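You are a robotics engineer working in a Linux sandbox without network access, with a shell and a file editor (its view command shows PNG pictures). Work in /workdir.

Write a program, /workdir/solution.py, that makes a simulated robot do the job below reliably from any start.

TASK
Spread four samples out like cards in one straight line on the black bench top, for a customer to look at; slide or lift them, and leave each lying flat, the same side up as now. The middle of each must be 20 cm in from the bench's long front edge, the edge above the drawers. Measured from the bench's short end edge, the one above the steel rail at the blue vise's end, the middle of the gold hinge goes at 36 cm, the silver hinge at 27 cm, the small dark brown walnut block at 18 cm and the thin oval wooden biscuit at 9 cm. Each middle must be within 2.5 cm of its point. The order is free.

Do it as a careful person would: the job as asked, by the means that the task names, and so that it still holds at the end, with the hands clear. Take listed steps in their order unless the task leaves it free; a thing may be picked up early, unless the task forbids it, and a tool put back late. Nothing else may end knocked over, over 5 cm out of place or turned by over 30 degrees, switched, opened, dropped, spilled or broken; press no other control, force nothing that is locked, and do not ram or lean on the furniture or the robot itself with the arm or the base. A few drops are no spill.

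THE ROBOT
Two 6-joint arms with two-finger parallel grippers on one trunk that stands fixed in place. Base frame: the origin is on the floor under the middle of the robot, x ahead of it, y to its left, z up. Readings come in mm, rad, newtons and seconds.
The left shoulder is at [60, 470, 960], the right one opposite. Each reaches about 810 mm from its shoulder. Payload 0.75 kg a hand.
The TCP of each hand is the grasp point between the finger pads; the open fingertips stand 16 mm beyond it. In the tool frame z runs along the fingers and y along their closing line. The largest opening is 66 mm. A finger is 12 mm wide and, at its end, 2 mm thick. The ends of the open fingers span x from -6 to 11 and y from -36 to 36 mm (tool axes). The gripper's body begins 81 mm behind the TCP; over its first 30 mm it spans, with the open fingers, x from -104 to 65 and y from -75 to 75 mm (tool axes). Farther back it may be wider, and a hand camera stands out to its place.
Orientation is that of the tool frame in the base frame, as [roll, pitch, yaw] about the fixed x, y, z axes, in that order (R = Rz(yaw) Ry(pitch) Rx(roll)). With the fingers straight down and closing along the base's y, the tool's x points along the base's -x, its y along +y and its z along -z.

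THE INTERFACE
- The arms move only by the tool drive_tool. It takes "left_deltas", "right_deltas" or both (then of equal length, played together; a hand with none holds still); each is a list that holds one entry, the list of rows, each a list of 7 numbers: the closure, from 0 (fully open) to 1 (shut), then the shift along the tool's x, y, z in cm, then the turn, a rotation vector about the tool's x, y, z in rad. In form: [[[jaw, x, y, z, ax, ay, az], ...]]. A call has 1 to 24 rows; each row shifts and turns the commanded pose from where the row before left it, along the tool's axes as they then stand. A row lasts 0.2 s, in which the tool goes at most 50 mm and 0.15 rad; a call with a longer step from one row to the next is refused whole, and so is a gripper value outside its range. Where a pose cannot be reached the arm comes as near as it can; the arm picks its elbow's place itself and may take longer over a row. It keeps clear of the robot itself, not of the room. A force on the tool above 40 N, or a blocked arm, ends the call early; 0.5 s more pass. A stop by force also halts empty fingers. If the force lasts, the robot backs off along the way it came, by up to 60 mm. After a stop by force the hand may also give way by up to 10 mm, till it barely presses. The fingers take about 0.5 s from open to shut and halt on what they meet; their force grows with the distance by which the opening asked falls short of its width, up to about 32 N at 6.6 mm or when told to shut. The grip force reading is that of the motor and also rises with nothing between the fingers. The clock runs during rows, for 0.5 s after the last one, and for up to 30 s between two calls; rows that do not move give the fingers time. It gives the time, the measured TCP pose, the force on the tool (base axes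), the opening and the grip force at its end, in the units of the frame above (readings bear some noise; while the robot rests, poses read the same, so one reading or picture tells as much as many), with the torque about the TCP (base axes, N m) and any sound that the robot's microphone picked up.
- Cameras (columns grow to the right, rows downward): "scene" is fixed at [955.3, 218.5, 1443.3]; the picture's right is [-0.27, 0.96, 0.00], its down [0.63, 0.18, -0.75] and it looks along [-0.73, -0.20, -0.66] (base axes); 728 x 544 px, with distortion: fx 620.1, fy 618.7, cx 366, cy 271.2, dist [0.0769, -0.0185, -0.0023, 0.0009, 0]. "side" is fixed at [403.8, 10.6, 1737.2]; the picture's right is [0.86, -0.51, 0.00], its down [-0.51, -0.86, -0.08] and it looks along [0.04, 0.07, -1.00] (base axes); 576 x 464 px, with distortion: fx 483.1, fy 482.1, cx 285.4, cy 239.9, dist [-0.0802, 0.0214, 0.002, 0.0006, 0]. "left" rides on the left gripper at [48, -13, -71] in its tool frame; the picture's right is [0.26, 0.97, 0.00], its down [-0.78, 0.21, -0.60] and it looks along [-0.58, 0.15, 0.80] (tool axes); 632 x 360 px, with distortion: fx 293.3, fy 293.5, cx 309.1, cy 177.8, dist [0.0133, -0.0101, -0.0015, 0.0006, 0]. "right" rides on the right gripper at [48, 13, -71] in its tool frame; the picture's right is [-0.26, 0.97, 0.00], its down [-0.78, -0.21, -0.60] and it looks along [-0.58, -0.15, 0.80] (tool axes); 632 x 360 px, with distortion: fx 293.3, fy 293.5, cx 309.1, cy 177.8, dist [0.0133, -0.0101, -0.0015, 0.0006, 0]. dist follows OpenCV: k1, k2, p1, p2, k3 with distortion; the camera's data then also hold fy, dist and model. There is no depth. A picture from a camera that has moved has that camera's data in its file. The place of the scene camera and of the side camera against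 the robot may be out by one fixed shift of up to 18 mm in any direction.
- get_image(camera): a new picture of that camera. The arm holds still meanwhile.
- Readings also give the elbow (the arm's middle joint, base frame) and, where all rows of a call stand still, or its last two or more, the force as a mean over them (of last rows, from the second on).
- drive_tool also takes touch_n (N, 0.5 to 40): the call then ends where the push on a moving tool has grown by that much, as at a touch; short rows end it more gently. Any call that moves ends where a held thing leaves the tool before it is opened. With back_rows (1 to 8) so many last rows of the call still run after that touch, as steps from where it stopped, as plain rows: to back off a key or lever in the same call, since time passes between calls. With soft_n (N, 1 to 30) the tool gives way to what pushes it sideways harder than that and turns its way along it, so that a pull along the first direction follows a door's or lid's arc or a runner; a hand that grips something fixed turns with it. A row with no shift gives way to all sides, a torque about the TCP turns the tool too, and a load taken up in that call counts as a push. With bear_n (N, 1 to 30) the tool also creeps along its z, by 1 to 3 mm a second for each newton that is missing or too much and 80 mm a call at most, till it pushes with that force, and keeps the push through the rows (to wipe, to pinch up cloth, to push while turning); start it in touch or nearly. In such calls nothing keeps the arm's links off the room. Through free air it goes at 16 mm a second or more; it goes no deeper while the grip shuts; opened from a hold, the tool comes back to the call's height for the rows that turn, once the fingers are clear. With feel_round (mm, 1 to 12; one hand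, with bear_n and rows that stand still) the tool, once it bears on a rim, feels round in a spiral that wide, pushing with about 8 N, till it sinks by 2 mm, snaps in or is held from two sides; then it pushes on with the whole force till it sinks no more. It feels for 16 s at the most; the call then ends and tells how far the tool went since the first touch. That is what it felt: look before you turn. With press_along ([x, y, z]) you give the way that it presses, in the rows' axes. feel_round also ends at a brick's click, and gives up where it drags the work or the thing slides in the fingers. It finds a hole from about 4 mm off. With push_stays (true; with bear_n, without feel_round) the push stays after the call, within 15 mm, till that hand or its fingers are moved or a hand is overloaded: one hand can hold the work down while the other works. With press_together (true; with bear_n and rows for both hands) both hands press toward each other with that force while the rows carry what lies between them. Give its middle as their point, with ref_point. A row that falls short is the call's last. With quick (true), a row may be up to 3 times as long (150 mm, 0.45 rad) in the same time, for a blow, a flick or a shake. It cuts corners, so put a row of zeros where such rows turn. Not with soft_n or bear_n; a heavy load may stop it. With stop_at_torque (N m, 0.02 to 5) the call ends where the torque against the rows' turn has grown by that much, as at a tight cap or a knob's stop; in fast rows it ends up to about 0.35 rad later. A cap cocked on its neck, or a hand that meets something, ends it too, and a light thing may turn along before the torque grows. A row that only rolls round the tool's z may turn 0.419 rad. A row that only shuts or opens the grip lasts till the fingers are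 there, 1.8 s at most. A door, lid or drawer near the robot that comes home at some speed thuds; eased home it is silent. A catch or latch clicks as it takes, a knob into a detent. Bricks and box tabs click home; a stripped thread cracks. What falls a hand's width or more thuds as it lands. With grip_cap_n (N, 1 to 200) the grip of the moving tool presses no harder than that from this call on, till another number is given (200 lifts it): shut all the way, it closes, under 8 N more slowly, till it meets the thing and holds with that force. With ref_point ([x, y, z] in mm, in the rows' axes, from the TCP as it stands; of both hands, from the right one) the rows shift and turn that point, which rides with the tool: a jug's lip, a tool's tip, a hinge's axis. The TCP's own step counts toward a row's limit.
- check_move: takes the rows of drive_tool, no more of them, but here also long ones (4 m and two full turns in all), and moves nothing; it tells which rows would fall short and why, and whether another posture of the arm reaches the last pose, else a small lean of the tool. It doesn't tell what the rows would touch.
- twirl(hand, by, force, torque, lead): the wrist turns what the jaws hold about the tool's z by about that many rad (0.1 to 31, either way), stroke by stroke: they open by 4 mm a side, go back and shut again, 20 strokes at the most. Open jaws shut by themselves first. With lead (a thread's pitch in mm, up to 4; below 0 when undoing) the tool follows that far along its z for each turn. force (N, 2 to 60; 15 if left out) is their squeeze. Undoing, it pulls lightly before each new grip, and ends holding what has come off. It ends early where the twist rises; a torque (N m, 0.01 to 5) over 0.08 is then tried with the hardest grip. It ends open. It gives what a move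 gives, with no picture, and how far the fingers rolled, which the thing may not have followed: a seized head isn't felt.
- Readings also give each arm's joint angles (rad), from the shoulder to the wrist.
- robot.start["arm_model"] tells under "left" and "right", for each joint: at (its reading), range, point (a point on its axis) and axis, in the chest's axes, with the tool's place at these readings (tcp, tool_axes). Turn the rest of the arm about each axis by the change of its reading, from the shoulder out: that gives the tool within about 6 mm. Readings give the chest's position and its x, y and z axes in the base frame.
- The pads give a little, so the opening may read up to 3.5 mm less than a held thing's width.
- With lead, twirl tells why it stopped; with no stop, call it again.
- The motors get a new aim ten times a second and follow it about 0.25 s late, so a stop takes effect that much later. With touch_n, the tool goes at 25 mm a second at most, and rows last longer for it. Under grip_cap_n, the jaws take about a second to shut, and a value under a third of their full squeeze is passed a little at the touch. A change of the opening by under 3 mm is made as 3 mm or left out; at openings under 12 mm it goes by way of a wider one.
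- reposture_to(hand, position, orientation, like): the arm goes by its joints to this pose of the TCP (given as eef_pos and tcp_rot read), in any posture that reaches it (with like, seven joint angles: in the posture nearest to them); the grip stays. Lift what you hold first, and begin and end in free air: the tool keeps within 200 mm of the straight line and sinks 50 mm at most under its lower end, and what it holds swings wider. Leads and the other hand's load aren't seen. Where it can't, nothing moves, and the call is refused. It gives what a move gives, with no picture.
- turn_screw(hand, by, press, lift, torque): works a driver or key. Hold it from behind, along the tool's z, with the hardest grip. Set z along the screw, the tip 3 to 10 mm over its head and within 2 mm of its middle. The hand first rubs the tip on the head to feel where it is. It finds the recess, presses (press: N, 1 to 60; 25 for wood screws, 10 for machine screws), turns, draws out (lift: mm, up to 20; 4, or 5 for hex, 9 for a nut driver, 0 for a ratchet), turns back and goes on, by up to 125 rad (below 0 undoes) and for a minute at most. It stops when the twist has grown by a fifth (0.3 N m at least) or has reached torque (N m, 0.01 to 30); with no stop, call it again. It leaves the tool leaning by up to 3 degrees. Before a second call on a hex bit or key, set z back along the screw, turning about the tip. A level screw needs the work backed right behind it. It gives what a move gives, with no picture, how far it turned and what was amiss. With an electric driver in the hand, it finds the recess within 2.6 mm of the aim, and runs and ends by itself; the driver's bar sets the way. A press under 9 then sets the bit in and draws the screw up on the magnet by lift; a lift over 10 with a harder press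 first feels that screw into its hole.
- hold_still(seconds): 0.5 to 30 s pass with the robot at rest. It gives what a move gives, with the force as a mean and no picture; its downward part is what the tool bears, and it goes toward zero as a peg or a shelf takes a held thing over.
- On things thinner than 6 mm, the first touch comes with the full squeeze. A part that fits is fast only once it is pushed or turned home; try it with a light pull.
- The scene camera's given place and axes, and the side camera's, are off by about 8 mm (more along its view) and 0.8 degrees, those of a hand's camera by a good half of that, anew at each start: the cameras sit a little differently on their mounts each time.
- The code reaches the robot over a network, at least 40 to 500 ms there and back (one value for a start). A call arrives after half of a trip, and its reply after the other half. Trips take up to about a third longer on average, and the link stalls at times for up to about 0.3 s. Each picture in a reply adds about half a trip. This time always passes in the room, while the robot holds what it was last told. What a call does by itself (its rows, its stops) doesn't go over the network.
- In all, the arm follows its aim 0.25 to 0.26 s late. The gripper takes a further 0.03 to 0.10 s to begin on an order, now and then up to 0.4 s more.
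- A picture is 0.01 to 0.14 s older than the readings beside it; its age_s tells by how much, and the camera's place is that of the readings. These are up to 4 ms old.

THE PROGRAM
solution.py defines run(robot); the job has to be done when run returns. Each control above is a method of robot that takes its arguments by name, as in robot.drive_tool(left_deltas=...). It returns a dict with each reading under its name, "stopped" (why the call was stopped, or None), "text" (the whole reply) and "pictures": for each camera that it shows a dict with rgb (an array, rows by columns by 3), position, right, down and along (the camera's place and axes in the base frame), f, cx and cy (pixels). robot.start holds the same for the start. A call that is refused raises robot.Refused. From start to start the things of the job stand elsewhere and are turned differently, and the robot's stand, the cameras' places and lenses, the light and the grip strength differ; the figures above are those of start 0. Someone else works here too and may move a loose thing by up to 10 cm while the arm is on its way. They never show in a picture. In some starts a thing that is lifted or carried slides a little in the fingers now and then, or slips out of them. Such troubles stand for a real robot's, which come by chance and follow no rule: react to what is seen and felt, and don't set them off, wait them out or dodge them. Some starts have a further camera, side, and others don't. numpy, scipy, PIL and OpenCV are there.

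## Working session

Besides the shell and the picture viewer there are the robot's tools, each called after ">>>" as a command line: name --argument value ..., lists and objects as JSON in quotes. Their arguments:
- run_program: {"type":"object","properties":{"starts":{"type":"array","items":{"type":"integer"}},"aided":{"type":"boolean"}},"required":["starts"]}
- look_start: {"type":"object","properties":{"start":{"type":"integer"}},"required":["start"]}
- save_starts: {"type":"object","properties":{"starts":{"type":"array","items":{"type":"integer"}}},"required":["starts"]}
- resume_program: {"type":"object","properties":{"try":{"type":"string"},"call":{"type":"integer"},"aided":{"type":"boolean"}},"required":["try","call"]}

Start 0 reads:
time: 0.0
left_eef_pos: [371.0, 193.2, 1026.7]
left_tcp_rot: [3.133, -0.01, -3.142]
left_force: [0.1, 0.0, 0.0]
left_torque: [-0.01, -0.05, -0.02]
left_finger_gap: 65.9
left_gripper_force: 0.0
left_joint angles: [0.728, 0.206, 0.0, 1.415, 0.002, 1.534, 0.726]
left_elbow: [149.1, 391.0, 1241.9]
right_eef_pos: [339.8, -98.8, 1026.4]
right_tcp_rot: [-3.131, -0.009, -3.14]
right_force: [-0.1, -1.1, -0.1]
right_torque: [-0.03, -0.01, -0.01]
right_finger_gap: 65.9
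right_gripper_force: 0.1
right_joint angles: [0.923, 0.384, 0.0, 1.152, 0.002, 1.618, 0.922]
right_elbow: [161.0, -336.0, 1215.9]
chest position: [-0.0, -0.0, 960.0]
chest axes: [[1.0, 0.0004, 0.0], [-0.0004, 1.0, 0.0], [0.0, 0.0, 1.0]]
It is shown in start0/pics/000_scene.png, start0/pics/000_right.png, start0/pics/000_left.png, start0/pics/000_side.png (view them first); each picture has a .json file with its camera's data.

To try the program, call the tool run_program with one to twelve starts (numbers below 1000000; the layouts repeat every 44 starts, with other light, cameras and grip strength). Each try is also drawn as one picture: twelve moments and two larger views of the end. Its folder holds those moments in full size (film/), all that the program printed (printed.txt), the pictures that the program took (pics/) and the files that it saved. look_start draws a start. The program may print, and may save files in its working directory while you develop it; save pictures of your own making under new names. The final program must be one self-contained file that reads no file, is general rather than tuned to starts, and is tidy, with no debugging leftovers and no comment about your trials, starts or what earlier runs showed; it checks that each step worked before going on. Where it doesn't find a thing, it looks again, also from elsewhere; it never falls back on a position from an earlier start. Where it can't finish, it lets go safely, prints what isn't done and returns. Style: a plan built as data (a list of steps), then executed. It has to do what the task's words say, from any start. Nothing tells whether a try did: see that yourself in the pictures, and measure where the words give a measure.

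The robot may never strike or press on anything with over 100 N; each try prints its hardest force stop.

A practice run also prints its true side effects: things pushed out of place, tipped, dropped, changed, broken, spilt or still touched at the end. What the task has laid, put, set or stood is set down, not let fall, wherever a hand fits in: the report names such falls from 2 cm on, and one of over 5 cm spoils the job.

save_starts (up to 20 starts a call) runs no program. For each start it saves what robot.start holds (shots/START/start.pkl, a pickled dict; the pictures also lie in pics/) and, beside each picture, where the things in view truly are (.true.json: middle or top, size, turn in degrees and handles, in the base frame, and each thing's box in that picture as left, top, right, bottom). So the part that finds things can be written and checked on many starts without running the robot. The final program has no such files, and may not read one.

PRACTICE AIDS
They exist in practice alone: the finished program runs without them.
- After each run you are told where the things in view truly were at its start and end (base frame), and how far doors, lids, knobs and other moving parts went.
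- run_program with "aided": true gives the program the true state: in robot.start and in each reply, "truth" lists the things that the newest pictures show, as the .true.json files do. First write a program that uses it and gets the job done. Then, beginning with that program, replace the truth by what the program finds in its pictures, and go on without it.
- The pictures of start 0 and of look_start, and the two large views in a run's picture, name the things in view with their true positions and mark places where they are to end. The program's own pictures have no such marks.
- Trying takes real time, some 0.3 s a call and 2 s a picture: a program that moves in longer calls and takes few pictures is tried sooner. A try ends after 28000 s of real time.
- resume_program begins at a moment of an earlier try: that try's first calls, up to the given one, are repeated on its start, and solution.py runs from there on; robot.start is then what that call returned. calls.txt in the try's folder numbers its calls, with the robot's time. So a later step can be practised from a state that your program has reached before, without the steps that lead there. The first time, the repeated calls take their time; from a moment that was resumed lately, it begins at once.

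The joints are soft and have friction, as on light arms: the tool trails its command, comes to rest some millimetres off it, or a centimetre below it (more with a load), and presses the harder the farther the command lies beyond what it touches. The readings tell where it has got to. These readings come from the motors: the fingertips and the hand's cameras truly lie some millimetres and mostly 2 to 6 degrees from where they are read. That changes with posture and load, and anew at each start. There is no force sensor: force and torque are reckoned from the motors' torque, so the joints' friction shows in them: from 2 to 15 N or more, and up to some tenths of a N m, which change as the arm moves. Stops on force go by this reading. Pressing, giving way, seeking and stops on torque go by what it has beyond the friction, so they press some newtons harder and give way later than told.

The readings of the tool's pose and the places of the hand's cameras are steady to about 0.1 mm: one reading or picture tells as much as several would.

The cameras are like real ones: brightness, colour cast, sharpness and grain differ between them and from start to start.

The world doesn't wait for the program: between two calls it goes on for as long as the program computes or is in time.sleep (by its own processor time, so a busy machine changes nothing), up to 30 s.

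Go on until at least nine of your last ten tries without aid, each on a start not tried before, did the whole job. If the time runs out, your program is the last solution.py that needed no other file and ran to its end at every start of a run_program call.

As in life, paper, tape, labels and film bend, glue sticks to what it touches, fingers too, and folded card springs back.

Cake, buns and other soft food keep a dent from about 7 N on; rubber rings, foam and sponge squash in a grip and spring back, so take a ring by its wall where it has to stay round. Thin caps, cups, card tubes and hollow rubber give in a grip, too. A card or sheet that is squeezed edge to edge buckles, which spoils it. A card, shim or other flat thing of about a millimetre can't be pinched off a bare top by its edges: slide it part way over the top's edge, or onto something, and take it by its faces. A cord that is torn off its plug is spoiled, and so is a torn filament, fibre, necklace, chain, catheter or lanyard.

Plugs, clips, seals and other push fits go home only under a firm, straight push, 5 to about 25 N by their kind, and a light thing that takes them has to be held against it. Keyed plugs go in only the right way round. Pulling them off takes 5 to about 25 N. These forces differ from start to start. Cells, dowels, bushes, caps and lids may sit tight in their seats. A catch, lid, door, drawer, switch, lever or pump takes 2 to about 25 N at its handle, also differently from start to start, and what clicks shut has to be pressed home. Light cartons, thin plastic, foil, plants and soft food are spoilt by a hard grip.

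```bash
cd /workdir; ls -laR . | head -50; cat start0/pics/*.json; nproc; free -g; python3 -c "import cv2, scipy, numpy, sys; print(cv2.__version__, scipy.__version__, numpy.__version__, sys.version)"; pip list 2>/dev/null
```

```text
.:
total 16
drwxr-xr-x  4 agent agent 4096 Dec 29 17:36 .
drwxr-xr-x 22 root  root  4096 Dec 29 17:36 ..
drwxr-xr-x  2 agent agent 4096 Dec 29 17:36 pics
drwxr-xr-x  3 agent agent 4096 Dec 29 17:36 start0

./pics:
total 8
drwxr-xr-x 2 agent agent 4096 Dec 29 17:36 .
drwxr-xr-x 4 agent agent 4096 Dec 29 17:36 ..

./start0:
total 12
drwxr-xr-x 3 agent agent 4096 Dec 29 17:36 .
drwxr-xr-x 4 agent agent 4096 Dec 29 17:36 ..
drwxr-xr-x 2 agent agent 4096 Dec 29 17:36 pics

./start0/pics:
total 1504
drwxr-xr-x 2 agent agent   4096 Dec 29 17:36 .
drwxr-xr-x 3 agent agent   4096 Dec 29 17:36 ..
-rw-r--r-- 1 agent agent    275 Jan  1  1970 000_left.json
-rw-r--r-- 1 agent agent 254830 Jan  1  1970 000_left.png
-rw-r--r-- 1 agent agent    277 Jan  1  1970 000_right.json
-rw-r--r-- 1 agent agent 315340 Jan  1  1970 000_right.png
-rw-r--r-- 1 agent agent    275 Jan  1  1970 000_scene.json
-rw-r--r-- 1 agent agent 584781 Jan  1  1970 000_scene.png
-rw-r--r-- 1 agent agent    272 Jan  1  1970 000_side.json
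-rw-r--r-- 1 agent agent 354127 Jan  1  1970 000_side.png
{"position": [324.7, 178.9, 1097.6], "right": [-0.2575, 0.9662, 0.0104], "down": [0.7812, 0.2019, 0.5908], "along": [0.5687, 0.1602, -0.8067], "f": 293.3, "cx": 309.1, "cy": 177.8, "fy": 293.5, "dist": [0.0133, -0.0101, -0.0015, 0.0006, 0], "model": "radial", "age_s": 0.039}{"position": [294.2, -86.0, 1097.4], "right": [0.2522, 0.9676, -0.0117], "down": [0.7814, -0.1965, 0.5923], "along": [0.5709, -0.1585, -0.8056], "f": 293.3, "cx": 309.1, "cy": 177.8, "fy": 293.5, "dist": [0.0133, -0.0101, -0.0015, 0.0006, 0], "model": "radial", "age_s": 0.026}{"position": [955.3, 218.5, 1443.3], "right": [-0.2689, 0.9632, 0.0], "down": [0.6335, 0.1769, -0.7532], "along": [-0.7255, -0.2025, -0.6578], "f": 620.1, "cx": 366.0, "cy": 271.2, "fy": 618.7, "dist": [0.0769, -0.0185, -0.0023, 0.0009, 0], "model": "radial", "age_s": 0.068}{"position": [403.8, 10.6, 1737.2], "right": [0.8603, -0.5098, 0.0], "down": [-0.5083, -0.8578, -0.0761], "along": [0.0388, 0.0655, -0.9971], "f": 483.1, "cx": 285.4, "cy": 239.9, "fy": 482.1, "dist": [-0.0802, 0.0214, 0.002, 0.0006, 0], "model": "radial", "age_s": 0.047}2
               total        used        free      shared  buff/cache   available
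Mem:               3           0           3           0           0           3
Swap:              0           0           0
4.12.0 1.16.1 2.3.5 3.13.15 (main, Aug  5 2026, 12:25:43) [GCC 15.3.0]
```

View /workdir/start0/pics/000_scene.png

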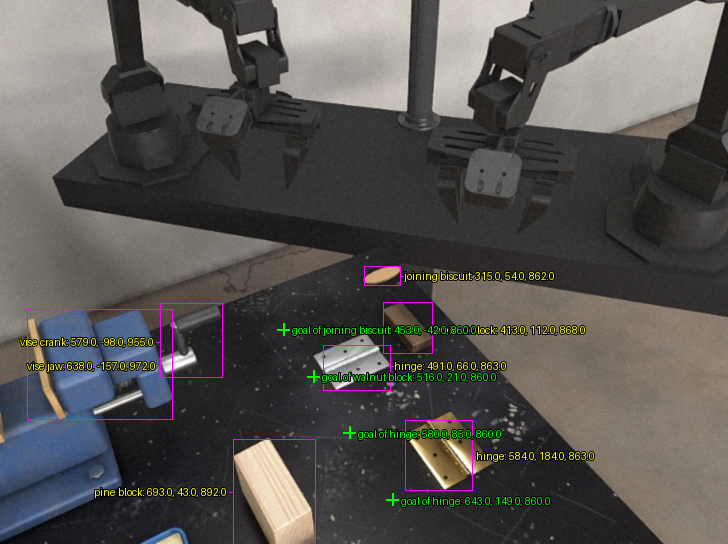

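View /workdir/start0/pics/000_side.png

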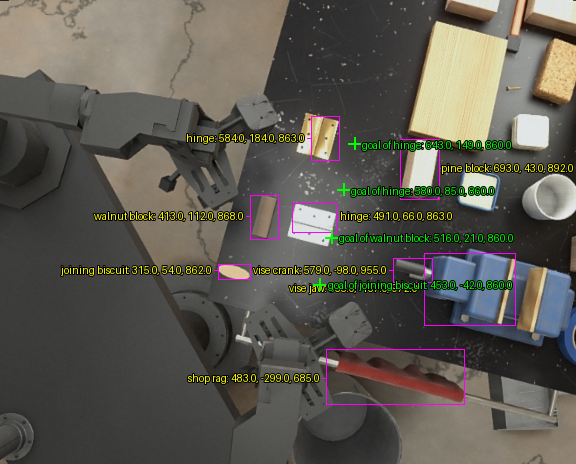

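View /workdir/start0/pics/000_left.png

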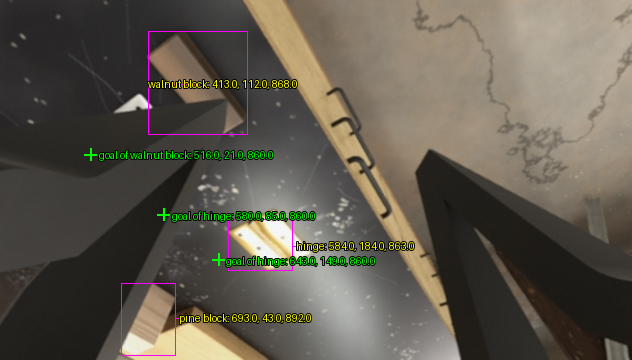

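View /workdir/start0/pics/000_right.png

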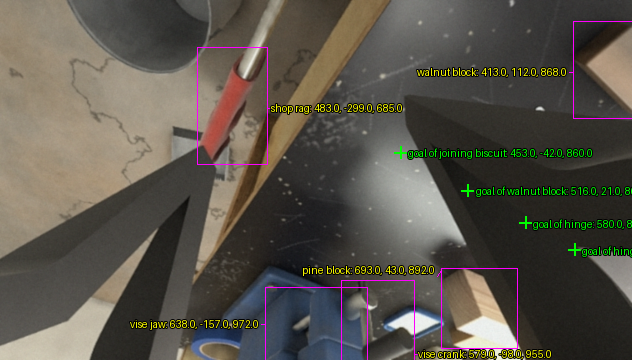

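>>> save_starts --starts '[0,1,2,3,4,5,6,7,8,9,10,11,12,13,14,15,16,17,18,19]'

```text
shots/0: start.pkl, pics/000_scene.true.json, pics/000_right.true.json, pics/000_left.true.json, pics/000_side.true.json
shots/1: start.pkl, pics/000_scene.true.json, pics/000_right.true.json, pics/000_left.true.json, pics/000_side.true.json
shots/2: start.pkl, pics/000_scene.true.json, pics/000_right.true.json, pics/000_left.true.json, pics/000_side.true.json
shots/3: start.pkl, pics/000_scene.true.json, pics/000_right.true.json, pics/000_left.true.json, pics/000_side.true.json
shots/4: start.pkl, pics/000_scene.true.json, pics/000_right.true.json, pics/000_left.true.json, pics/000_side.true.json
shots/5: start.pkl, pics/000_scene.true.json, pics/000_right.true.json, pics/000_left.true.json, pics/000_side.true.json
shots/6: start.pkl, pics/000_scene.true.json, pics/000_right.true.json, pics/000_left.true.json, pics/000_side.true.json
shots/7: start.pkl, pics/000_scene.true.json, pics/000_right.true.json, pics/000_left.true.json, pics/000_side.true.json
shots/8: start.pkl, pics/000_scene.true.json, pics/000_right.true.json, pics/000_left.true.json, pics/000_side.true.json
shots/9: start.pkl, pics/000_scene.true.json, pics/000_right.true.json, pics/000_left.true.json, pics/000_side.true.json
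shots/10: start.pkl, pics/000_scene.true.json, pics/000_right.true.json, pics/000_left.true.json, pics/000_side.true.json
shots/11: start.pkl, pics/000_scene.true.json, pics/000_right.true.json, pics/000_left.true.json, pics/000_side.true.json
shots/12: start.pkl, pics/000_scene.true.json, pics/000_right.true.json, pics/000_left.true.json, pics/000_side.true.json
shots/13: start.pkl, pics/000_scene.true.json, pics/000_right.true.json, pics/000_left.true.json, pics/000_side.true.json
shots/14: start.pkl, pics/000_scene.true.json, pics/000_right.true.json, pics/000_left.true.json, pics/000_side.true.json
shots/15: start.pkl, pics/000_scene.true.json, pics/000_right.true.json, pics/000_left.true.json, pics/000_side.true.json
shots/16: start.pkl, pics/000_scene.true.json, pics/000_right.true.json, pics/000_left.true.json, pics/000_side.true.json
shots/17: start.pkl, pics/000_scene.true.json, pics/000_right.true.json, pics/000_left.true.json, pics/000_side.true.json
shots/18: start.pkl, pics/000_scene.true.json, pics/000_right.true.json, pics/000_left.true.json, pics/000_side.true.json
shots/19: start.pkl, pics/000_scene.true.json, pics/000_right.true.json, pics/000_left.true.json, pics/000_side.true.json
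```

```bash
cd /workdir; ls -R shots/0; for f in shots/0/pics/*.true.json; do echo $f; cat $f; echo; done; python3 -c "
import pickle
s=pickle.load(open('shots/0/start.pkl','rb'))
for k,v in s.items():
    if k=='pictures':
        for c,p in v.items(): print(c,{a:(b if a!='rgb' else b.shape) for a,b in p.items()})
    else: print(k,':',v)
"
```

```text
shots/0:
pics
start.pkl

shots/0/pics:
000_left.json
000_left.png
000_left.true.json
000_right.json
000_right.png
000_right.true.json
000_scene.json
000_scene.png
000_scene.true.json
000_side.json
000_side.png
000_side.true.json
shots/0/pics/000_left.true.json
{"time_s": 0.0, "things": [{"name": "hinge", "centre": [584.0, 184.0, 863.0], "size": [34.0, 76.0, 7.0], "yaw": -45.0, "tilt": 0, "foot_top_z": [860.0, 867.0], "box": [228, 219, 292, 270]}, {"name": "hinge", "centre": [491.0, 66.0, 863.0], "size": [34.0, 76.0, 7.0], "yaw": 45.0, "tilt": 0, "foot_top_z": [860.0, 867.0]}, {"name": "walnut block", "centre": [413.0, 112.0, 868.0], "size": [30.0, 75.0, 16.0], "yaw": -45.0, "tilt": 0, "foot_top_z": [860.0, 876.0], "box": [148, 31, 247, 134]}, {"name": "joining biscuit", "centre": [315.0, 54.0, 862.0], "size": [60.0, 22.0, 4.0], "yaw": -45.0, "tilt": 0, "foot_top_z": [860.0, 864.0]}, {"name": "vise crank", "centre": [579.0, -98.0, 955.0], "handles": [[563.0, -82.0, 984.0]], "moves": "turns", "axis": [-0.71, 0.71, 0.0], "pivot": [601.0, -120.0, 932.0], "now": 3960.0, "shut_open": [0.0, 6750.0]}, {"name": "vise jaw", "centre": [638.0, -157.0, 972.0], "moves": "slides", "axis": [-0.71, 0.71, 0.0], "now": 44.0, "shut_open": [0.0, 75.0]}, {"name": "pine block", "centre": [693.0, 43.0, 892.0], "size": [38.0, 90.0, 64.0], "yaw": -42.0, "tilt": 0, "foot_top_z": [860.0, 924.0], "box": [121, 283, 175, 355]}, {"name": "shop rag", "centre":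 [483.0, -299.0, 685.0], "corners": [[587.0, -380.0, 698.0], [401.0, -200.0, 739.0], [379.0, -207.0, 616.0], [563.0, -401.0, 625.0]], "top_z": 752.0, "own_corners": [[379.0, -207.0, 616.0], [564.0, -400.0, 616.0], [581.0, -378.0, 618.0], [396.0, -202.0, 619.0]], "lies_open": 0.13}]}
shots/0/pics/000_right.true.json
{"time_s": 0.0, "things": [{"name": "hinge", "centre": [584.0, 184.0, 863.0], "size": [34.0, 76.0, 7.0], "yaw": -45.0, "tilt": 0, "foot_top_z": [860.0, 867.0]}, {"name": "hinge", "centre": [491.0, 66.0, 863.0], "size": [34.0, 76.0, 7.0], "yaw": 45.0, "tilt": 0, "foot_top_z": [860.0, 867.0]}, {"name": "walnut block", "centre": [413.0, 112.0, 868.0], "size": [30.0, 75.0, 16.0], "yaw": -45.0, "tilt": 0, "foot_top_z": [860.0, 876.0], "box": [573, 21, 639, 118]}, {"name": "joining biscuit", "centre": [315.0, 54.0, 862.0], "size": [60.0, 22.0, 4.0], "yaw": -45.0, "tilt": 0, "foot_top_z": [860.0, 864.0]}, {"name": "vise crank", "centre": [579.0, -98.0, 955.0], "handles": [[563.0, -82.0, 984.0]], "moves": "turns", "axis": [-0.71, 0.71, 0.0], "pivot": [601.0, -120.0, 932.0], "now": 3960.0, "shut_open": [0.0, 6750.0], "box": [341, 280, 414, 364]}, {"name": "vise jaw", "centre": [638.0, -157.0, 972.0], "moves": "slides", "axis": [-0.71, 0.71, 0.0], "now": 44.0, "shut_open": [0.0, 75.0], "box": [265, 287, 367, 364]}, {"name": "pine block", "centre": [693.0, 43.0, 892.0], "size": [38.0, 90.0, 64.0], "yaw": -42.0, "tilt": 0, "foot_top_z": [860.0, 924.0], "box": [441, 268, 517, 348]}, {"name": "shop rag", "centre": [483.0, -299.0, 685.0], "corners": [[587.0, -380.0, 698.0], [401.0, -200.0, 739.0], [379.0, -207.0, 616.0], [563.0, -401.0, 625.0]], "top_z": 752.0, "own_corners": [[379.0, -207.0, 616.0], [564.0, -400.0, 616.0], [581.0, -378.0, 618.0], [396.0, -202.0, 619.0]], "lies_open":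 0.13, "box": [197, 47, 267, 164]}]}
shots/0/pics/000_scene.true.json
{"time_s": 0.0, "things": [{"name": "hinge", "centre": [584.0, 184.0, 863.0], "size": [34.0, 76.0, 7.0], "yaw": -45.0, "tilt": 0, "foot_top_z": [860.0, 867.0], "box": [405, 420, 472, 490]}, {"name": "hinge", "centre": [491.0, 66.0, 863.0], "size": [34.0, 76.0, 7.0], "yaw": 45.0, "tilt": 0, "foot_top_z": [860.0, 867.0], "box": [323, 345, 390, 390]}, {"name": "walnut block", "centre": [413.0, 112.0, 868.0], "size": [30.0, 75.0, 16.0], "yaw": -45.0, "tilt": 0, "foot_top_z": [860.0, 876.0], "box": [383, 302, 432, 353]}, {"name": "joining biscuit", "centre": [315.0, 54.0, 862.0], "size": [60.0, 22.0, 4.0], "yaw": -45.0, "tilt": 0, "foot_top_z": [860.0, 864.0], "box": [364, 266, 400, 285]}, {"name": "vise crank", "centre": [579.0, -98.0, 955.0], "handles": [[563.0, -82.0, 984.0]], "moves": "turns", "axis": [-0.71, 0.71, 0.0], "pivot": [601.0, -120.0, 932.0], "now": 3960.0, "shut_open": [0.0, 6750.0], "box": [160, 303, 222, 377]}, {"name": "vise jaw", "centre": [638.0, -157.0, 972.0], "moves": "slides", "axis": [-0.71, 0.71, 0.0], "now": 44.0, "shut_open": [0.0, 75.0], "box": [27, 309, 172, 419]}, {"name": "pine block", "centre": [693.0, 43.0, 892.0], "size": [38.0, 90.0, 64.0], "yaw": -42.0, "tilt": 0, "foot_top_z": [860.0, 924.0], "box": [233, 439, 315, 546]}, {"name": "shop rag", "centre": [483.0, -299.0, 685.0], "corners": [[587.0, -380.0, 698.0], [401.0, -200.0, 739.0], [379.0, -207.0, 616.0], [563.0, -401.0, 625.0]], "top_z": 752.0, "own_corners": [[379.0, -207.0, 616.0], [564.0, -400.0, 616.0], [581.0, -378.0, 618.0], [396.0, -202.0, 619.0]], "lies_open": 0.13}]}
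shots/0/pics/000_side.true.json
{"time_s": 0.0, "things": [{"name": "hinge", "centre": [584.0, 184.0, 863.0], "size": [34.0, 76.0, 7.0], "yaw": -45.0, "tilt": 0, "foot_top_z": [860.0, 867.0], "box": [311, 116, 339, 160]}, {"name": "hinge", "centre": [491.0, 66.0, 863.0], "size": [34.0, 76.0, 7.0], "yaw": 45.0, "tilt": 0, "foot_top_z": [860.0, 867.0], "box": [292, 203, 336, 232]}, {"name": "walnut block", "centre": [413.0, 112.0, 868.0], "size": [30.0, 75.0, 16.0], "yaw": -45.0, "tilt": 0, "foot_top_z": [860.0, 876.0], "box": [250, 195, 278, 239]}, {"name": "joining biscuit", "centre": [315.0, 54.0, 862.0], "size": [60.0, 22.0, 4.0], "yaw": -45.0, "tilt": 0, "foot_top_z": [860.0, 864.0], "box": [218, 264, 250, 279]}, {"name": "vise crank", "centre": [579.0, -98.0, 955.0], "handles": [[563.0, -82.0, 984.0]], "moves": "turns", "axis": [-0.71, 0.71, 0.0], "pivot": [601.0, -120.0, 932.0], "now": 3960.0, "shut_open": [0.0, 6750.0], "box": [393, 258, 432, 282]}, {"name": "vise jaw", "centre": [638.0, -157.0, 972.0], "moves": "slides", "axis": [-0.71, 0.71, 0.0], "now": 44.0, "shut_open": [0.0, 75.0], "box": [424, 253, 515, 325]}, {"name": "pine block", "centre": [693.0, 43.0, 892.0], "size": [38.0, 90.0, 64.0], "yaw": -42.0, "tilt": 0, "foot_top_z": [860.0, 924.0], "box": [400, 139, 439, 199]}, {"name": "shop rag", "centre": [483.0, -299.0, 685.0], "corners": [[587.0, -380.0, 698.0], [401.0, -200.0, 739.0], [379.0, -207.0, 616.0], [563.0, -401.0, 625.0]], "top_z": 752.0, "own_corners": [[379.0, -207.0, 616.0], [564.0, -400.0, 616.0], [581.0, -378.0, 618.0], [396.0, -202.0, 619.0]], "lies_open": 0.13, "box": [326, 349, 464, 404]}]}
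stopped : None
text : time: 0.0
left_eef_pos: [371.0, 193.2, 1026.7]
left_tcp_rot: [3.133, -0.01, -3.142]
left_force: [0.1, 0.0, 0.0]
left_torque: [-0.01, -0.05, -0.02]
left_finger_gap: 65.9
left_gripper_force: 0.0
left_joint angles: [0.728, 0.206, 0.0, 1.415, 0.002, 1.534, 0.726]
left_elbow: [149.1, 391.0, 1241.9]
right_eef_pos: [339.8, -98.8, 1026.4]
right_tcp_rot: [-3.131, -0.009, -3.14]
right_force: [-0.1, -1.1, -0.1]
right_torque: [-0.03, -0.01, -0.01]
right_finger_gap: 65.9
right_gripper_force: 0.1
right_joint angles: [0.923, 0.384, 0.0, 1.152, 0.002, 1.618, 0.922]
right_elbow: [161.0, -336.0, 1215.9]
chest position: [-0.0, -0.0, 960.0]
chest axes: [[1.0, 0.0004, 0.0], [-0.0004, 1.0, 0.0], [0.0, 0.0, 1.0]]
time : 0.0
left_eef_pos : [371.0, 193.2, 1026.7]
left_tcp_rot : [3.133, -0.01, -3.142]
left_force : [0.1, 0.0, 0.0]
left_torque : [-0.01, -0.05, -0.02]
left_finger_gap : 65.9
left_gripper_force : 0.0
left_joint angles : [0.728, 0.206, 0.0, 1.415, 0.002, 1.534, 0.726]
left_elbow : [149.1, 391.0, 1241.9]
right_eef_pos : [339.8, -98.8, 1026.4]
right_tcp_rot : [-3.131, -0.009, -3.14]
right_force : [-0.1, -1.1, -0.1]
right_torque : [-0.03, -0.01, -0.01]
right_finger_gap : 65.9
right_gripper_force : 0.1
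right_joint angles : [0.923, 0.384, 0.0, 1.152, 0.002, 1.618, 0.922]
right_elbow : [161.0, -336.0, 1215.9]
chest position : [-0.0, -0.0, 960.0]
chest axes : [[1.0, 0.0004, 0.0], [-0.0004, 1.0, 0.0], [0.0, 0.0, 1.0]]
scene {'position': array([ 955.3,  218.5, 1443.3]), 'right': array([-0.2689,  0.9632,  0.    ]), 'down': array([ 0.6335,  0.1769, -0.7532]), 'along': array([-0.7255, -0.2025, -0.6578]), 'f': 620.1, 'cx': 366.0, 'cy': 271.2, 'fy': 618.7, 'dist': array([ 0.0769, -0.0185, -0.0023,  0.0009,  0.    ]), 'model': 'radial', 'age_s': 0.068, 'rgb': (544, 728, 3)}
right {'position': array([ 294.2,  -86. , 1097.4]), 'right': array([ 0.2522,  0.9676, -0.0117]), 'down': array([ 0.7814, -0.1965,  0.5923]), 'along': array([ 0.5709, -0.1585, -0.8056]), 'f': 293.3, 'cx': 309.1, 'cy': 177.8, 'fy': 293.5, 'dist': array([ 0.0133, -0.0101, -0.0015,  0.0006,  0.    ]), 'model': 'radial', 'age_s': 0.026, 'rgb': (360, 632, 3)}
left {'position': array([ 324.7,  178.9, 1097.6]), 'right': array([-0.2575,  0.9662,  0.0104]), 'down': array([0.7812, 0.2019, 0.5908]), 'along': array([ 0.5687,  0.1602, -0.8067]), 'f': 293.3, 'cx': 309.1, 'cy': 177.8, 'fy': 293.5, 'dist': array([ 0.0133, -0.0101, -0.0015,  0.0006,  0.    ]), 'model': 'radial', 'age_s': 0.039, 'rgb': (360, 632, 3)}
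side {'position': array([ 403.8,   10.6, 1737.2]), 'right': array([ 0.8603, -0.5098,  0.    ]), 'down': array([-0.5083, -0.8578, -0.0761]), 'along': array([ 0.0388,  0.0655, -0.9971]), 'f': 483.1, 'cx': 285.4, 'cy': 239.9, 'fy': 482.1, 'dist': array([-0.0802,  0.0214,  0.002 ,  0.0006,  0.    ]), 'model': 'radial', 'age_s': 0.047, 'rgb': (464, 576, 3)}
arm_model : {'left': {'at': [0.7271, 0.2056, 0.0, 1.41546, 0.0014, 1.53397, 0.72571], 'range': [[-3.05433, 3.05433], [-1.81514, 1.22173], [0.0, 0.0], [0.03491, 3.10669], [-3.05433, 3.05433], [-1.8326, 2.19911], [-3.05433, 3.05433]], 'point': [[60.0, 470.0, -48.0], [60.0, 470.0, 0.0], [60.0, 470.0, 0.0], [149.3, 390.5, 281.5], [298.6, 257.8, 271.5], [373.2, 191.4, 266.4], [372.0, 192.2, 161.7]], 'axis': [[0.0, 0.0, -1.0], [0.6647, 0.7471, 0.0], [0.0, 0.0, 0.0], [0.6647, 0.7471, 0.0], [-0.7462, 0.6638, 0.0503], [0.6646, 0.7472, -0.0013], [0.011, -0.0079, 0.9999]], 'slides': [False, False, False, False, False, False, False], 'tcp': [371.1, 193.0, 66.7], 'tool_axes': [[-0.9999, 0.0004, 0.0102], [0.0005, 1.0, 0.0079], [-0.0102, 0.0079, -0.9999]]}, 'right': {'at': [0.9238, 0.38397, 0.0, 1.15279, 0.0014, 1.61844, 0.92084], 'range': [[-3.05433, 3.05433], [-1.81514, 1.22173], [0.0, 0.0], [0.03491, 3.10669], [-3.05433, 3.05433], [-1.8326, 2.19911], [-3.05433, 3.05433]], 'point': [[60.0, -470.0, -48.1], [60.0, -470.0, 0.0], [60.0, -470.0, 0.0], [161.0, -336.3, 255.8], [281.5, -176.8, 262.6], [341.8, -97.0, 266.0], [340.8, -98.1, 161.3]], 'axis': [[0.0, 0.0, 1.0], [-0.7979, 0.6028, 0.0], [0.0, 0.0, 0.0], [-0.7979, 0.6028, 0.0], [0.6024, 0.7975, 0.034], [-0.7979, 0.6027, 0.0014], [-0.0094, -0.0101, -0.9999]], 'slides': [False, False, False, False, False, False, False], 'tcp': [340.0, -99.0, 66.3], 'tool_axes': [[-1.0, -0.0022, 0.0086],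 [-0.0023, 0.9999, -0.01], [-0.0086, -0.0101, -0.9999]]}}
```

>>> save_starts --starts '[20,21,22,23,24,25,26,27,28,29,30,31,32,33,34,35,36,37,38,39]'

```text
shots/20: start.pkl, pics/000_scene.true.json, pics/000_right.true.json, pics/000_left.true.json, pics/000_side.true.json
shots/21: start.pkl, pics/000_scene.true.json, pics/000_right.true.json, pics/000_left.true.json, pics/000_side.true.json
shots/22: start.pkl, pics/000_scene.true.json, pics/000_right.true.json, pics/000_left.true.json, pics/000_side.true.json
shots/23: start.pkl, pics/000_scene.true.json, pics/000_right.true.json, pics/000_left.true.json, pics/000_side.true.json
shots/24: start.pkl, pics/000_scene.true.json, pics/000_right.true.json, pics/000_left.true.json, pics/000_side.true.json
shots/25: start.pkl, pics/000_scene.true.json, pics/000_right.true.json, pics/000_left.true.json, pics/000_side.true.json
shots/26: start.pkl, pics/000_scene.true.json, pics/000_right.true.json, pics/000_left.true.json, pics/000_side.true.json
shots/27: start.pkl, pics/000_scene.true.json, pics/000_right.true.json, pics/000_left.true.json, pics/000_side.true.json
shots/28: start.pkl, pics/000_scene.true.json, pics/000_right.true.json, pics/000_left.true.json, pics/000_side.true.json
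shots/29: start.pkl, pics/000_scene.true.json, pics/000_right.true.json, pics/000_left.true.json, pics/000_side.true.json
shots/30: start.pkl, pics/000_scene.true.json, pics/000_right.true.json, pics/000_left.true.json, pics/000_side.true.json
shots/31: start.pkl, pics/000_scene.true.json, pics/000_right.true.json, pics/000_left.true.json, pics/000_side.true.json
shots/32: start.pkl, pics/000_scene.true.json, pics/000_right.true.json, pics/000_left.true.json, pics/000_side.true.json
shots/33: start.pkl, pics/000_scene.true.json, pics/000_right.true.json, pics/000_left.true.json, pics/000_side.true.json
shots/34: start.pkl, pics/000_scene.true.json, pics/000_right.true.json, pics/000_left.true.json, pics/000_side.true.json
shots/35: start.pkl, pics/000_scene.true.json, pics/000_right.true.json, pics/000_left.true.json, pics/000_side.true.json
shots/36: start.pkl, pics/000_scene.true.json, pics/000_right.true.json, pics/000_left.true.json, pics/000_side.true.json
shots/37: start.pkl, pics/000_scene.true.json, pics/000_right.true.json, pics/000_left.true.json, pics/000_side.true.json
shots/38: start.pkl, pics/000_scene.true.json, pics/000_right.true.json, pics/000_left.true.json, pics/000_side.true.json
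shots/39: start.pkl, pics/000_scene.true.json, pics/000_right.true.json, pics/000_left.true.json, pics/000_side.true.json
```

```bash
cd /workdir; cat > /tmp/summ.py <<'E'
import pickle, json, glob, os, numpy as np, cv2
for s in range(40):
    p=f'shots/{s}/start.pkl'
    if not os.path.exists(p): continue
    st=pickle.load(open(p,'rb'))
    th={}
    T=json.load(open(f'shots/{s}/pics/000_scene.true.json'))['things']
    print(s, list(st['pictures']), 'chest',st['chest position'],'L',st['left_eef_pos'],'R',st['right_eef_pos'],'scene',st['pictures']['scene']['position'], st['pictures']['scene']['rgb'].shape)
    for t in T:
        print('    ',t['name'],t['centre'],t.get('size'),t.get('yaw'),t.get('axis',''),t.get('pivot',''))
E
python3 /tmp/summ.py | head -200
```

```text
0 ['scene', 'right', 'left', 'side'] chest [-0.0, -0.0, 960.0] L [371.0, 193.2, 1026.7] R [339.8, -98.8, 1026.4] scene [ 955.3  218.5 1443.3] (544, 728, 3)
     hinge [584.0, 184.0, 863.0] [34.0, 76.0, 7.0] -45.0  
     hinge [491.0, 66.0, 863.0] [34.0, 76.0, 7.0] 45.0  
     walnut block [413.0, 112.0, 868.0] [30.0, 75.0, 16.0] -45.0  
     joining biscuit [315.0, 54.0, 862.0] [60.0, 22.0, 4.0] -45.0  
     vise crank [579.0, -98.0, 955.0] None None [-0.71, 0.71, 0.0] [601.0, -120.0, 932.0]
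     vise jaw [638.0, -157.0, 972.0] None None [-0.71, 0.71, 0.0] 
     pine block [693.0, 43.0, 892.0] [38.0, 90.0, 64.0] -42.0  
     shop rag [483.0, -299.0, 685.0] None None  
1 ['scene', 'right', 'left', 'side'] chest [-0.1, -0.1, 960.0] L [347.1, 233.9, 1066.4] R [285.4, -54.7, 1074.4] scene [1140.1  555.4 1549.4] (544, 728, 3)
     hinge [549.0, 89.0, 863.0] [34.0, 76.0, 7.0] -45.0  Traceback (most recent call last):
  File "/tmp/summ.py", line 10, in <module>
    print('    ',t['name'],t['centre'],t.get('size'),t.get('yaw'),t.get('axis',''),t.get('pivot',''))
                           ~^^^^^^^^^^
KeyError: 'centre'
```

```bash
cd /workdir; mkdir -p dev; cat > dev/summ.py <<'E'
import pickle, json, glob, os, numpy as np, cv2
for s in range(44):
    p=f'shots/{s}/start.pkl'
    if not os.path.exists(p): continue
    st=pickle.load(open(p,'rb'))
    T={}
    for f in glob.glob(f'shots/{s}/pics/*.true.json'):
        for t in json.load(open(f))['things']:
            T[(t['name'],str(t.get('centre',t.get('top'))))]=t
    print(s, 'side' in st['pictures'],'L',np.round(st['left_eef_pos']),'R',np.round(st['right_eef_pos']),'scene',np.round(st['pictures']['scene']['position']))
    out=[]
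    for t in T.values():
        if t['name'] in('vise jaw','shop rag'): continue
        c=t.get('centre',t.get('top'))
        if t['name']=='vise crank': out.append(f"crank {t['pivot']} {t['axis'][:2]} now {t['now']}")
        else: out.append(f"{t['name']} {[int(x) for x in c]} {t.get('yaw')}")
    print('    ','; '.join(out))
E
python3 dev/summ.py | head -200
```

```text
0 True L [ 371.  193. 1027.] R [ 340.  -99. 1026.] scene [ 955.  218. 1443.]
     hinge [584, 184, 863] -45.0; hinge [491, 66, 863] 45.0; walnut block [413, 112, 868] -45.0; joining biscuit [315, 54, 862] -45.0; crank [601.0, -120.0, 932.0] [-0.71, 0.71] now 3960.0; pine block [693, 43, 892] -42.0
1 True L [ 347.  234. 1066.] R [ 285.  -55. 1074.] scene [1140.  555. 1549.]
     hinge [549, 89, 863] -45.0; side bench front strip [795, 407, 860] -45.0; hinge [448, 137, 863] 45.0; walnut block [360, 107, 868] -45.0; joining biscuit [315, 58, 862] -45.0; crank [566.0, -155.0, 932.0] [-0.71, 0.71] now 3960.0; pine block [658, 7, 892] -42.0
2 True L [ 330.  712. 1018.] R [ 328. -133. 1056.] scene [ 887.  315. 1718.]
     hinge [603, 111, 863] -45.0; side bench front strip [831, 371, 860] -45.0; hinge [484, 118, 863] 45.0; walnut block [363, 12, 868] -45.0; joining biscuit [346, -120, 862] -45.0; crank [601.0, -191.0, 932.0] [-0.71, 0.71] now 3960.0; pine block [693, -28, 892] -42.0
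3 True L [ 321.  150. 1027.] R [ 340.  -96. 1026.] scene [ 941.   35. 1432.]
     hinge [553, 81, 863] -45.0; side bench front strip [795, 407, 860] -45.0; hinge [469, 131, 863] 45.0; walnut block [392, 151, 868] -45.0; joining biscuit [373, 72, 862] -45.0; crank [566.0, -155.0, 932.0] [-0.71, 0.71] now 3960.0; pine block [658, 7, 892] -42.0; glue tray [742, -77, 866] -45.0
4 True L [ 303.  185. 1094.] R [ 343.  -86. 1026.] scene [ 921.  469. 1397.]
     hinge [645, 160, 863] -45.0; side bench front strip [866, 407, 860] -45.0; hinge [511, 128, 863] 45.0; walnut block [373, 29, 868] -45.0; joining biscuit [412, -64, 862] -45.0; crank [636.0, -155.0, 932.0] [-0.71, 0.71] now 3960.0; pine block [728, 7, 892] -42.0
5 True L [ 352.  227. 1028.] R [ 332. -124. 1027.] scene [ 958.  118. 1469.]
     hinge [595, 173, 863] -45.0; side bench front strip [831, 442, 860] -45.0; hinge [491, 142, 863] 45.0; walnut block [398, 57, 868] -45.0; joining biscuit [300, 38, 862] -45.0; crank [601.0, -120.0, 932.0] [-0.71, 0.71] now 3960.0; pine block [693, 42, 892] -42.0
6 True L [ 318.  726. 1014.] R [ 277.  -85. 1079.] scene [ 884. -192. 1577.]
     hinge [590, 147, 863] -45.0; side bench front strip [831, 371, 860] -45.0; hinge [501, 78, 863] 45.0; walnut block [421, 34, 868] -45.0; joining biscuit [293, -54, 862] -45.0; crank [601.0, -191.0, 932.0] [-0.71, 0.71] now 3960.0
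7 True L [ 318.  729. 1088.] R [ 339. -100. 1027.] scene [ 869.  347. 1736.]
     hinge [581, 133, 863] -45.0; side bench front strip [831, 371, 860] -45.0; hinge [479, 74, 863] 45.0; walnut block [372, 11, 868] -45.0; joining biscuit [399, -62, 862] -45.0; crank [601.0, -191.0, 932.0] [-0.71, 0.71] now 3960.0; pine block [693, -28, 892] -42.0
8 True L [ 296.  194. 1094.] R [ 346.  -73. 1026.] scene [ 808.  473. 1457.]
     hinge [573, 188, 863] -45.0; side bench front strip [831, 442, 860] -45.0; hinge [491, 113, 863] 45.0; walnut block [431, -9, 868] -45.0; joining biscuit [343, 8, 862] -45.0; crank [601.0, -120.0, 932.0] [-0.71, 0.71] now 3960.0; pine block [693, 42, 892] -42.0
9 True L [ 283.  213. 1125.] R [ 283.  -65. 1066.] scene [ 709.  487. 1578.]
     hinge [606, 220, 863] -45.0; side bench front strip [866, 478, 860] -45.0; hinge [517, 206, 863] 45.0; walnut block [438, 112, 868] -45.0; joining biscuit [375, 42, 862] -45.0; crank [636.0, -85.0, 932.0] [-0.71, 0.71] now 3960.0
10 True L [ 290.  203. 1106.] R [ 337. -109. 1027.] scene [ 930.  344. 1482.]
     hinge [621, 186, 863] -45.0; side bench front strip [866, 477, 860] -45.0; hinge [533, 106, 863] 45.0; walnut block [463, 138, 868] -45.0; joining biscuit [425, 19, 862] -45.0; crank [636.0, -85.0, 932.0] [-0.71, 0.71] now 3960.0
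11 True L [ 292.  201. 1115.] R [ 344.  -83. 1026.] scene [ 904.  118. 1523.]
     hinge [585, 150, 863] -45.0; side bench front strip [831, 442, 860] -45.0; hinge [495, 182, 863] 45.0; walnut block [402, 108, 868] -45.0; joining biscuit [371, -51, 862] -45.0; crank [601.0, -120.0, 932.0] [-0.71, 0.71] now 3960.0; pine block [693, 43, 892] -42.0
12 True L [ 330.  258. 1102.] R [ 351.  -41. 1016.] scene [ 855.  335. 1492.]
     hinge [542, 243, 863] -45.0; side bench front strip [795, 477, 860] -45.0; hinge [445, 201, 863] 45.0; walnut block [429, 110, 868] -45.0; joining biscuit [334, 88, 862] -45.0; crank [566.0, -85.0, 932.0] [-0.71, 0.71] now 3960.0; pine block [658, 78, 892] -42.0; glue tray [742, -7, 866] -45.0
13 True L [ 291.  750. 1017.] R [ 274.  -95. 1072.] scene [ 923.  363. 1647.]
     hinge [589, 191, 863] -45.0; side bench front strip [831, 442, 860] -45.0; hinge [481, 161, 863] 45.0; walnut block [375, 91, 868] -45.0; joining biscuit [371, -8, 862] -45.0; crank [601.0, -120.0, 932.0] [-0.71, 0.71] now 3960.0
14 True L [ 363.  207. 1018.] R [ 285.  -56. 1084.] scene [ 686. -472. 1389.]
     hinge [565, 196, 863] -45.0; side bench front strip [831, 442, 860] -45.0; hinge [506, 160, 863] 45.0; walnut block [461, 77, 868] -45.0; joining biscuit [358, 93, 862] -45.0; crank [601.0, -120.0, 932.0] [-0.71, 0.71] now 3960.0; pine block [693, 43, 892] -42.0
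15 True L [ 298.  747. 1066.] R [ 284.  -60. 1075.] scene [ 657. -280. 1638.]
     hinge [548, 176, 863] -45.0; side bench front strip [795, 407, 860] -45.0; hinge [448, 100, 863] 45.0; walnut block [355, 101, 868] -45.0; joining biscuit [322, -32, 862] -45.0; crank [566.0, -155.0, 932.0] [-0.71, 0.71] now 3960.0; pine block [658, 7, 892] -42.0
16 True L [ 278.  761. 1080.] R [ 350.  -55. 1025.] scene [ 706.  659. 1726.]
     hinge [597, 213, 863] -45.0; side bench front strip [831, 442, 860] -45.0; hinge [498, 158, 863] 45.0; walnut block [400, 122, 868] -45.0; joining biscuit [344, 37, 862] -45.0; crank [601.0, -120.0, 932.0] [-0.71, 0.71] now 3960.0; pine block [693, 42, 892] -42.0
17 True L [ 365.  278. 1074.] R [ 345.  -78. 1026.] scene [ 866. -176. 1480.]
     hinge [594, 259, 863] -45.0; side bench front strip [831, 513, 860] -45.0; hinge [488, 189, 863] 45.0; walnut block [426, 59, 868] -45.0; joining biscuit [322, 141, 862] -45.0; crank [601.0, -49.0, 932.0] [-0.71, 0.71] now 3960.0; pine block [693, 113, 892] -42.0
18 True L [ 300.  188. 1121.] R [ 350.  -51. 1025.] scene [1239.  414. 1575.]
     hinge [566, 226, 863] -45.0; side bench front strip [795, 478, 860] -45.0; hinge [454, 190, 863] 45.0; walnut block [305, 138, 868] -45.0; joining biscuit [317, 31, 862] -45.0; crank [566.0, -85.0, 932.0] [-0.71, 0.71] now 3960.0; pine block [658, 78, 892] -42.0; glue tray [742, -7, 866] -45.0
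19 True L [ 275.  765. 1088.] R [ 279.  -77. 1077.] scene [ 310.  952. 1620.]
     hinge [583, 222, 863] -45.0; side bench front strip [831, 442, 860] -45.0; hinge [476, 175, 863] 45.0; walnut block [341, 105, 868] -45.0; joining biscuit [291, 46, 862] -45.0; crank [601.0, -120.0, 932.0] [-0.71, 0.71] now 3960.0
20 True L [ 393.  218. 1027.] R [ 281.  -72. 1097.] scene [ 782. -255. 1533.]
     hinge [623, 227, 863] -45.0; side bench front strip [866, 478, 860] -45.0; hinge [537, 211, 863] 45.0; walnut block [481, 100, 868] -45.0; joining biscuit [363, 9, 862] -45.0; crank [636.0, -85.0, 932.0] [-0.71, 0.71] now 3960.0; pine block [728, 78, 892] -42.0
21 True L [ 397.  238. 1026.] R [ 322. -147. 1027.] scene [ 825.   31. 1562.]
     hinge [546, 171, 863] -45.0; side bench front strip [795, 407, 860] -45.0; hinge [467, 106, 863] 45.0; walnut block [330, -9, 868] -45.0; joining biscuit [323, -88, 862] -45.0; crank [566.0, -156.0, 932.0] [-0.71, 0.71] now 3960.0; pine block [658, 7, 892] -42.0
22 True L [ 296.  746. 1013.] R [ 276.  -88. 1072.] scene [ 486. -246. 1707.]
     hinge [591, 197, 863] -45.0; side bench front strip [831, 442, 860] -45.0; hinge [483, 140, 863] 45.0; walnut block [395, 89, 868] -45.0; joining biscuit [349, -47, 862] -45.0; crank [601.0, -120.0, 932.0] [-0.71, 0.71] now 3960.0
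23 True L [ 362.  211. 1027.] R [ 320. -152. 1056.] scene [ 752.  333. 1612.]
     hinge [638, 145, 863] -45.0; side bench front strip [866, 407, 860] -45.0; hinge [548, 105, 863] 45.0; walnut block [470, -12, 868] -45.0; joining biscuit [308, -13, 862] -45.0; crank [636.0, -155.0, 932.0] [-0.71, 0.71] now 3960.0; pine block [728, 7, 892] -42.0
24 True L [ 304.  182. 1110.] R [ 343.  -85. 1025.] scene [ 919.  300. 1395.]
     hinge [532, 192, 863] -45.0; side bench front strip [795, 407, 860] -45.0; hinge [447, 141, 863] 45.0; walnut block [343, 100, 868] -45.0; joining biscuit [276, -37, 862] -45.0; crank [566.0, -156.0, 932.0] [-0.71, 0.71] now 3960.0; pine block [658, 7, 892] -42.0; glue tray [742, -78, 866] -45.0
25 True L [ 312.  168. 1108.] R [ 328. -133. 1027.] scene [ 789.  124. 1600.]
     hinge [558, 171, 863] -45.0; side bench front strip [795, 407, 860] -45.0; hinge [445, 117, 863] 45.0; walnut block [355, -13, 868] -45.0; joining biscuit [310, -57, 862] -45.0; crank [566.0, -156.0, 932.0] [-0.71, 0.71] now 3960.0; pine block [658, 7, 892] -42.0
26 True L [ 306.  178. 1074.] R [ 268. -112. 1093.] scene [ 930.   39. 1465.]
     hinge [561, 173, 863] -45.0; side bench front strip [795, 407, 860] -45.0; hinge [446, 56, 863] 45.0; walnut block [348, 59, 868] -45.0; joining biscuit [288, -16, 862] -45.0; crank [566.0, -156.0, 932.0] [-0.71, 0.71] now 3960.0; pine block [658, 7, 892] -42.0
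27 True L [ 356.  219. 1073.] R [ 279.  -82. 1091.] scene [ 842. -184. 1522.]
     hinge [591, 217, 863] -45.0; side bench front strip [831, 442, 860] -45.0; hinge [470, 107, 863] 45.0; walnut block [379, 71, 868] -45.0; joining biscuit [366, -64, 862] -45.0; crank [601.0, -120.0, 932.0] [-0.71, 0.71] now 3960.0; pine block [693, 42, 892] -42.0
28 True L [ 345.  238. 1028.] R [ 288.  -27. 1081.] scene [ 949.  155. 1509.]
     hinge [609, 238, 863] -45.0; side bench front strip [866, 477, 860] -45.0; hinge [511, 208, 863] 45.0; walnut block [443, 149, 868] -45.0; joining biscuit [413, 61, 862] -45.0; crank [636.0, -85.0, 932.0] [-0.71, 0.71] now 3960.0; pine block [728, 78, 892] -42.0
29 True L [ 295.  196. 1122.] R [ 344.  -87. 1026.] scene [ 855.  220. 1526.]
     hinge [510, 172, 863] -45.0; side bench front strip [795, 478, 860] -45.0; hinge [418, 134, 863] 45.0; walnut block [434, -7, 868] -45.0; joining biscuit [353, -32, 862] -45.0; crank [566.0, -85.0, 932.0] [-0.71, 0.71] now 3960.0; pine block [658, 78, 892] -42.0; glue tray [742, -7, 866] -45.0
30 True L [ 360.  213. 1057.] R [ 351.  -45. 1025.] scene [ 842.  404. 1472.]
     hinge [557, 218, 863] -45.0; side bench front strip [795, 477, 860] -45.0; hinge [456, 125, 863] 45.0; walnut block [431, 15, 868] -45.0; joining biscuit [257, 44, 862] -45.0; crank [566.0, -85.0, 932.0] [-0.71, 0.71] now 3960.0; pine block [658, 78, 892] -42.0; glue tray [742, -7, 866] -45.0
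31 True L [ 333.  713. 1086.] R [ 310. -170. 1050.] scene [ 879.  144. 1728.]
     hinge [583, 87, 863] -46.0; side bench front strip [831, 371, 860] -45.0; hinge [490, 102, 863] 44.0; walnut block [435, -22, 868] -45.0; joining biscuit [335, -82, 862] -45.0; crank [601.0, -191.0, 932.0] [-0.71, 0.71] now 3960.0; pine block [693, -28, 892] -42.0
32 True L [ 282.  214. 1120.] R [ 282.  -71. 1052.] scene [ 868.  169. 1548.]
     hinge [582, 197, 863] -45.0; side bench front strip [831, 442, 860] -45.0; hinge [509, 168, 863] 45.0; walnut block [468, 71, 868] -45.0; joining biscuit [394, 108, 862] -45.0; crank [601.0, -120.0, 932.0] [-0.71, 0.71] now 3960.0
33 True L [ 362.  209. 1054.] R [ 336. -111. 1026.] scene [ 690. -333. 1533.]
     hinge [569, 165, 863] -45.0; side bench front strip [795, 407, 860] -45.0; hinge [473, 170, 863] 45.0; walnut block [375, 6, 868] -45.0; joining biscuit [305, -33, 862] -45.0; crank [566.0, -156.0, 932.0] [-0.71, 0.71] now 3960.0; pine block [658, 7, 892] -42.0; glue tray [742, -78, 866] -45.0
34 True L [ 354.  222. 1077.] R [ 348.  -67. 1026.] scene [1035.  264. 1420.]
     hinge [640, 244, 863] -45.0; side bench front strip [866, 478, 860] -45.0; hinge [524, 228, 863] 45.0; walnut block [464, 26, 868] -45.0; joining biscuit [322, 62, 862] -45.0; crank [636.0, -85.0, 932.0] [-0.71, 0.71] now 3960.0; pine block [728, 78, 892] -42.0
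35 True L [ 322.  723. 1044.] R [ 272. -100. 1086.] scene [-153.  685. 1647.]
     hinge [567, 122, 863] -45.0; side bench front strip [831, 371, 860] -45.0; hinge [467, 79, 863] 45.0; walnut block [458, -88, 868] -45.0; joining biscuit [329, -50, 862] -45.0; crank [601.0, -191.0, 932.0] [-0.71, 0.71] now 3960.0
36 True L [ 315.  275. 1090.] R [ 280.  -74. 1076.] scene [ 798.  -84. 1558.]
     hinge [549, 183, 863] -45.0; side bench front strip [795, 477, 860] -45.0; hinge [428, 174, 863] 45.0; walnut block [401, 80, 868] -45.0; joining biscuit [287, 113, 862] -45.0; crank [566.0, -85.0, 932.0] [-0.71, 0.71] now 3960.0; pine block [658, 78, 892] -42.0
37 True L [ 305.  180. 1073.] R [ 345.  -79. 1026.] scene [ 966.   70. 1395.]
     hinge [526, 166, 863] -45.0; side bench front strip [795, 407, 860] -45.0; hinge [422, 26, 863] 45.0; walnut block [349, 49, 868] -45.0; joining biscuit [368, -136, 862] -45.0; crank [566.0, -156.0, 932.0] [-0.71, 0.71] now 3960.0; pine block [658, 7, 892] -42.0; glue tray [742, -78, 866] -45.0
38 True L [ 303.  183. 1076.] R [ 342.  -90. 1026.] scene [1003.   77. 1870.]
     hinge [555, 141, 863] -45.0; side bench front strip [795, 407, 860] -45.0; hinge [452, 101, 863] 45.0; walnut block [316, 19, 868] -45.0; joining biscuit [344, -52, 862] -45.0; crank [566.0, -156.0, 932.0] [-0.71, 0.71] now 3960.0; pine block [658, 7, 892] -42.0; glue tray [742, -78, 866] -45.0
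39 True L [ 357.  219. 1058.] R [ 272. -101. 1076.] scene [ 414. -454. 1531.]
     hinge [517, 173, 863] -45.0; side bench front strip [795, 407, 860] -45.0; hinge [453, 129, 863] 45.0; walnut block [409, -30, 868] -45.0; joining biscuit [301, 31, 862] -45.0; crank [566.0, -156.0, 932.0] [-0.71, 0.71] now 3960.0; pine block [658, 7, 892] -42.0
```

```bash
cd /workdir; cat > dev/mont.py <<'E'
import sys, pickle, numpy as np, cv2
cam=sys.argv[1]; a=int(sys.argv[2]); b=int(sys.argv[3]); cols=int(sys.argv[4]); sc=float(sys.argv[5])
ims=[]
for s in range(a,b):
    st=pickle.load(open(f'shots/{s}/start.pkl','rb'))
    im=st['pictures'][cam]['rgb'][:,:,::-1].copy()
    im=cv2.resize(im,None,fx=sc,fy=sc,interpolation=cv2.INTER_AREA)
    cv2.putText(im,str(s),(5,20),0,0.7,(0,255,255),2)
    ims.append(im)
while len(ims)%cols: ims.append(np.zeros_like(ims[0]))
cv2.imwrite('dev/m.png',np.vstack([np.hstack(ims[i:i+cols]) for i in range(0,len(ims),cols)]))
E
python3 dev/mont.py scene 0 20 4 0.62; cp dev/m.png dev/m1.png; python3 dev/mont.py side 0 12 4 0.85; cp dev/m.png dev/m2.png
```

```text
(no output)
```

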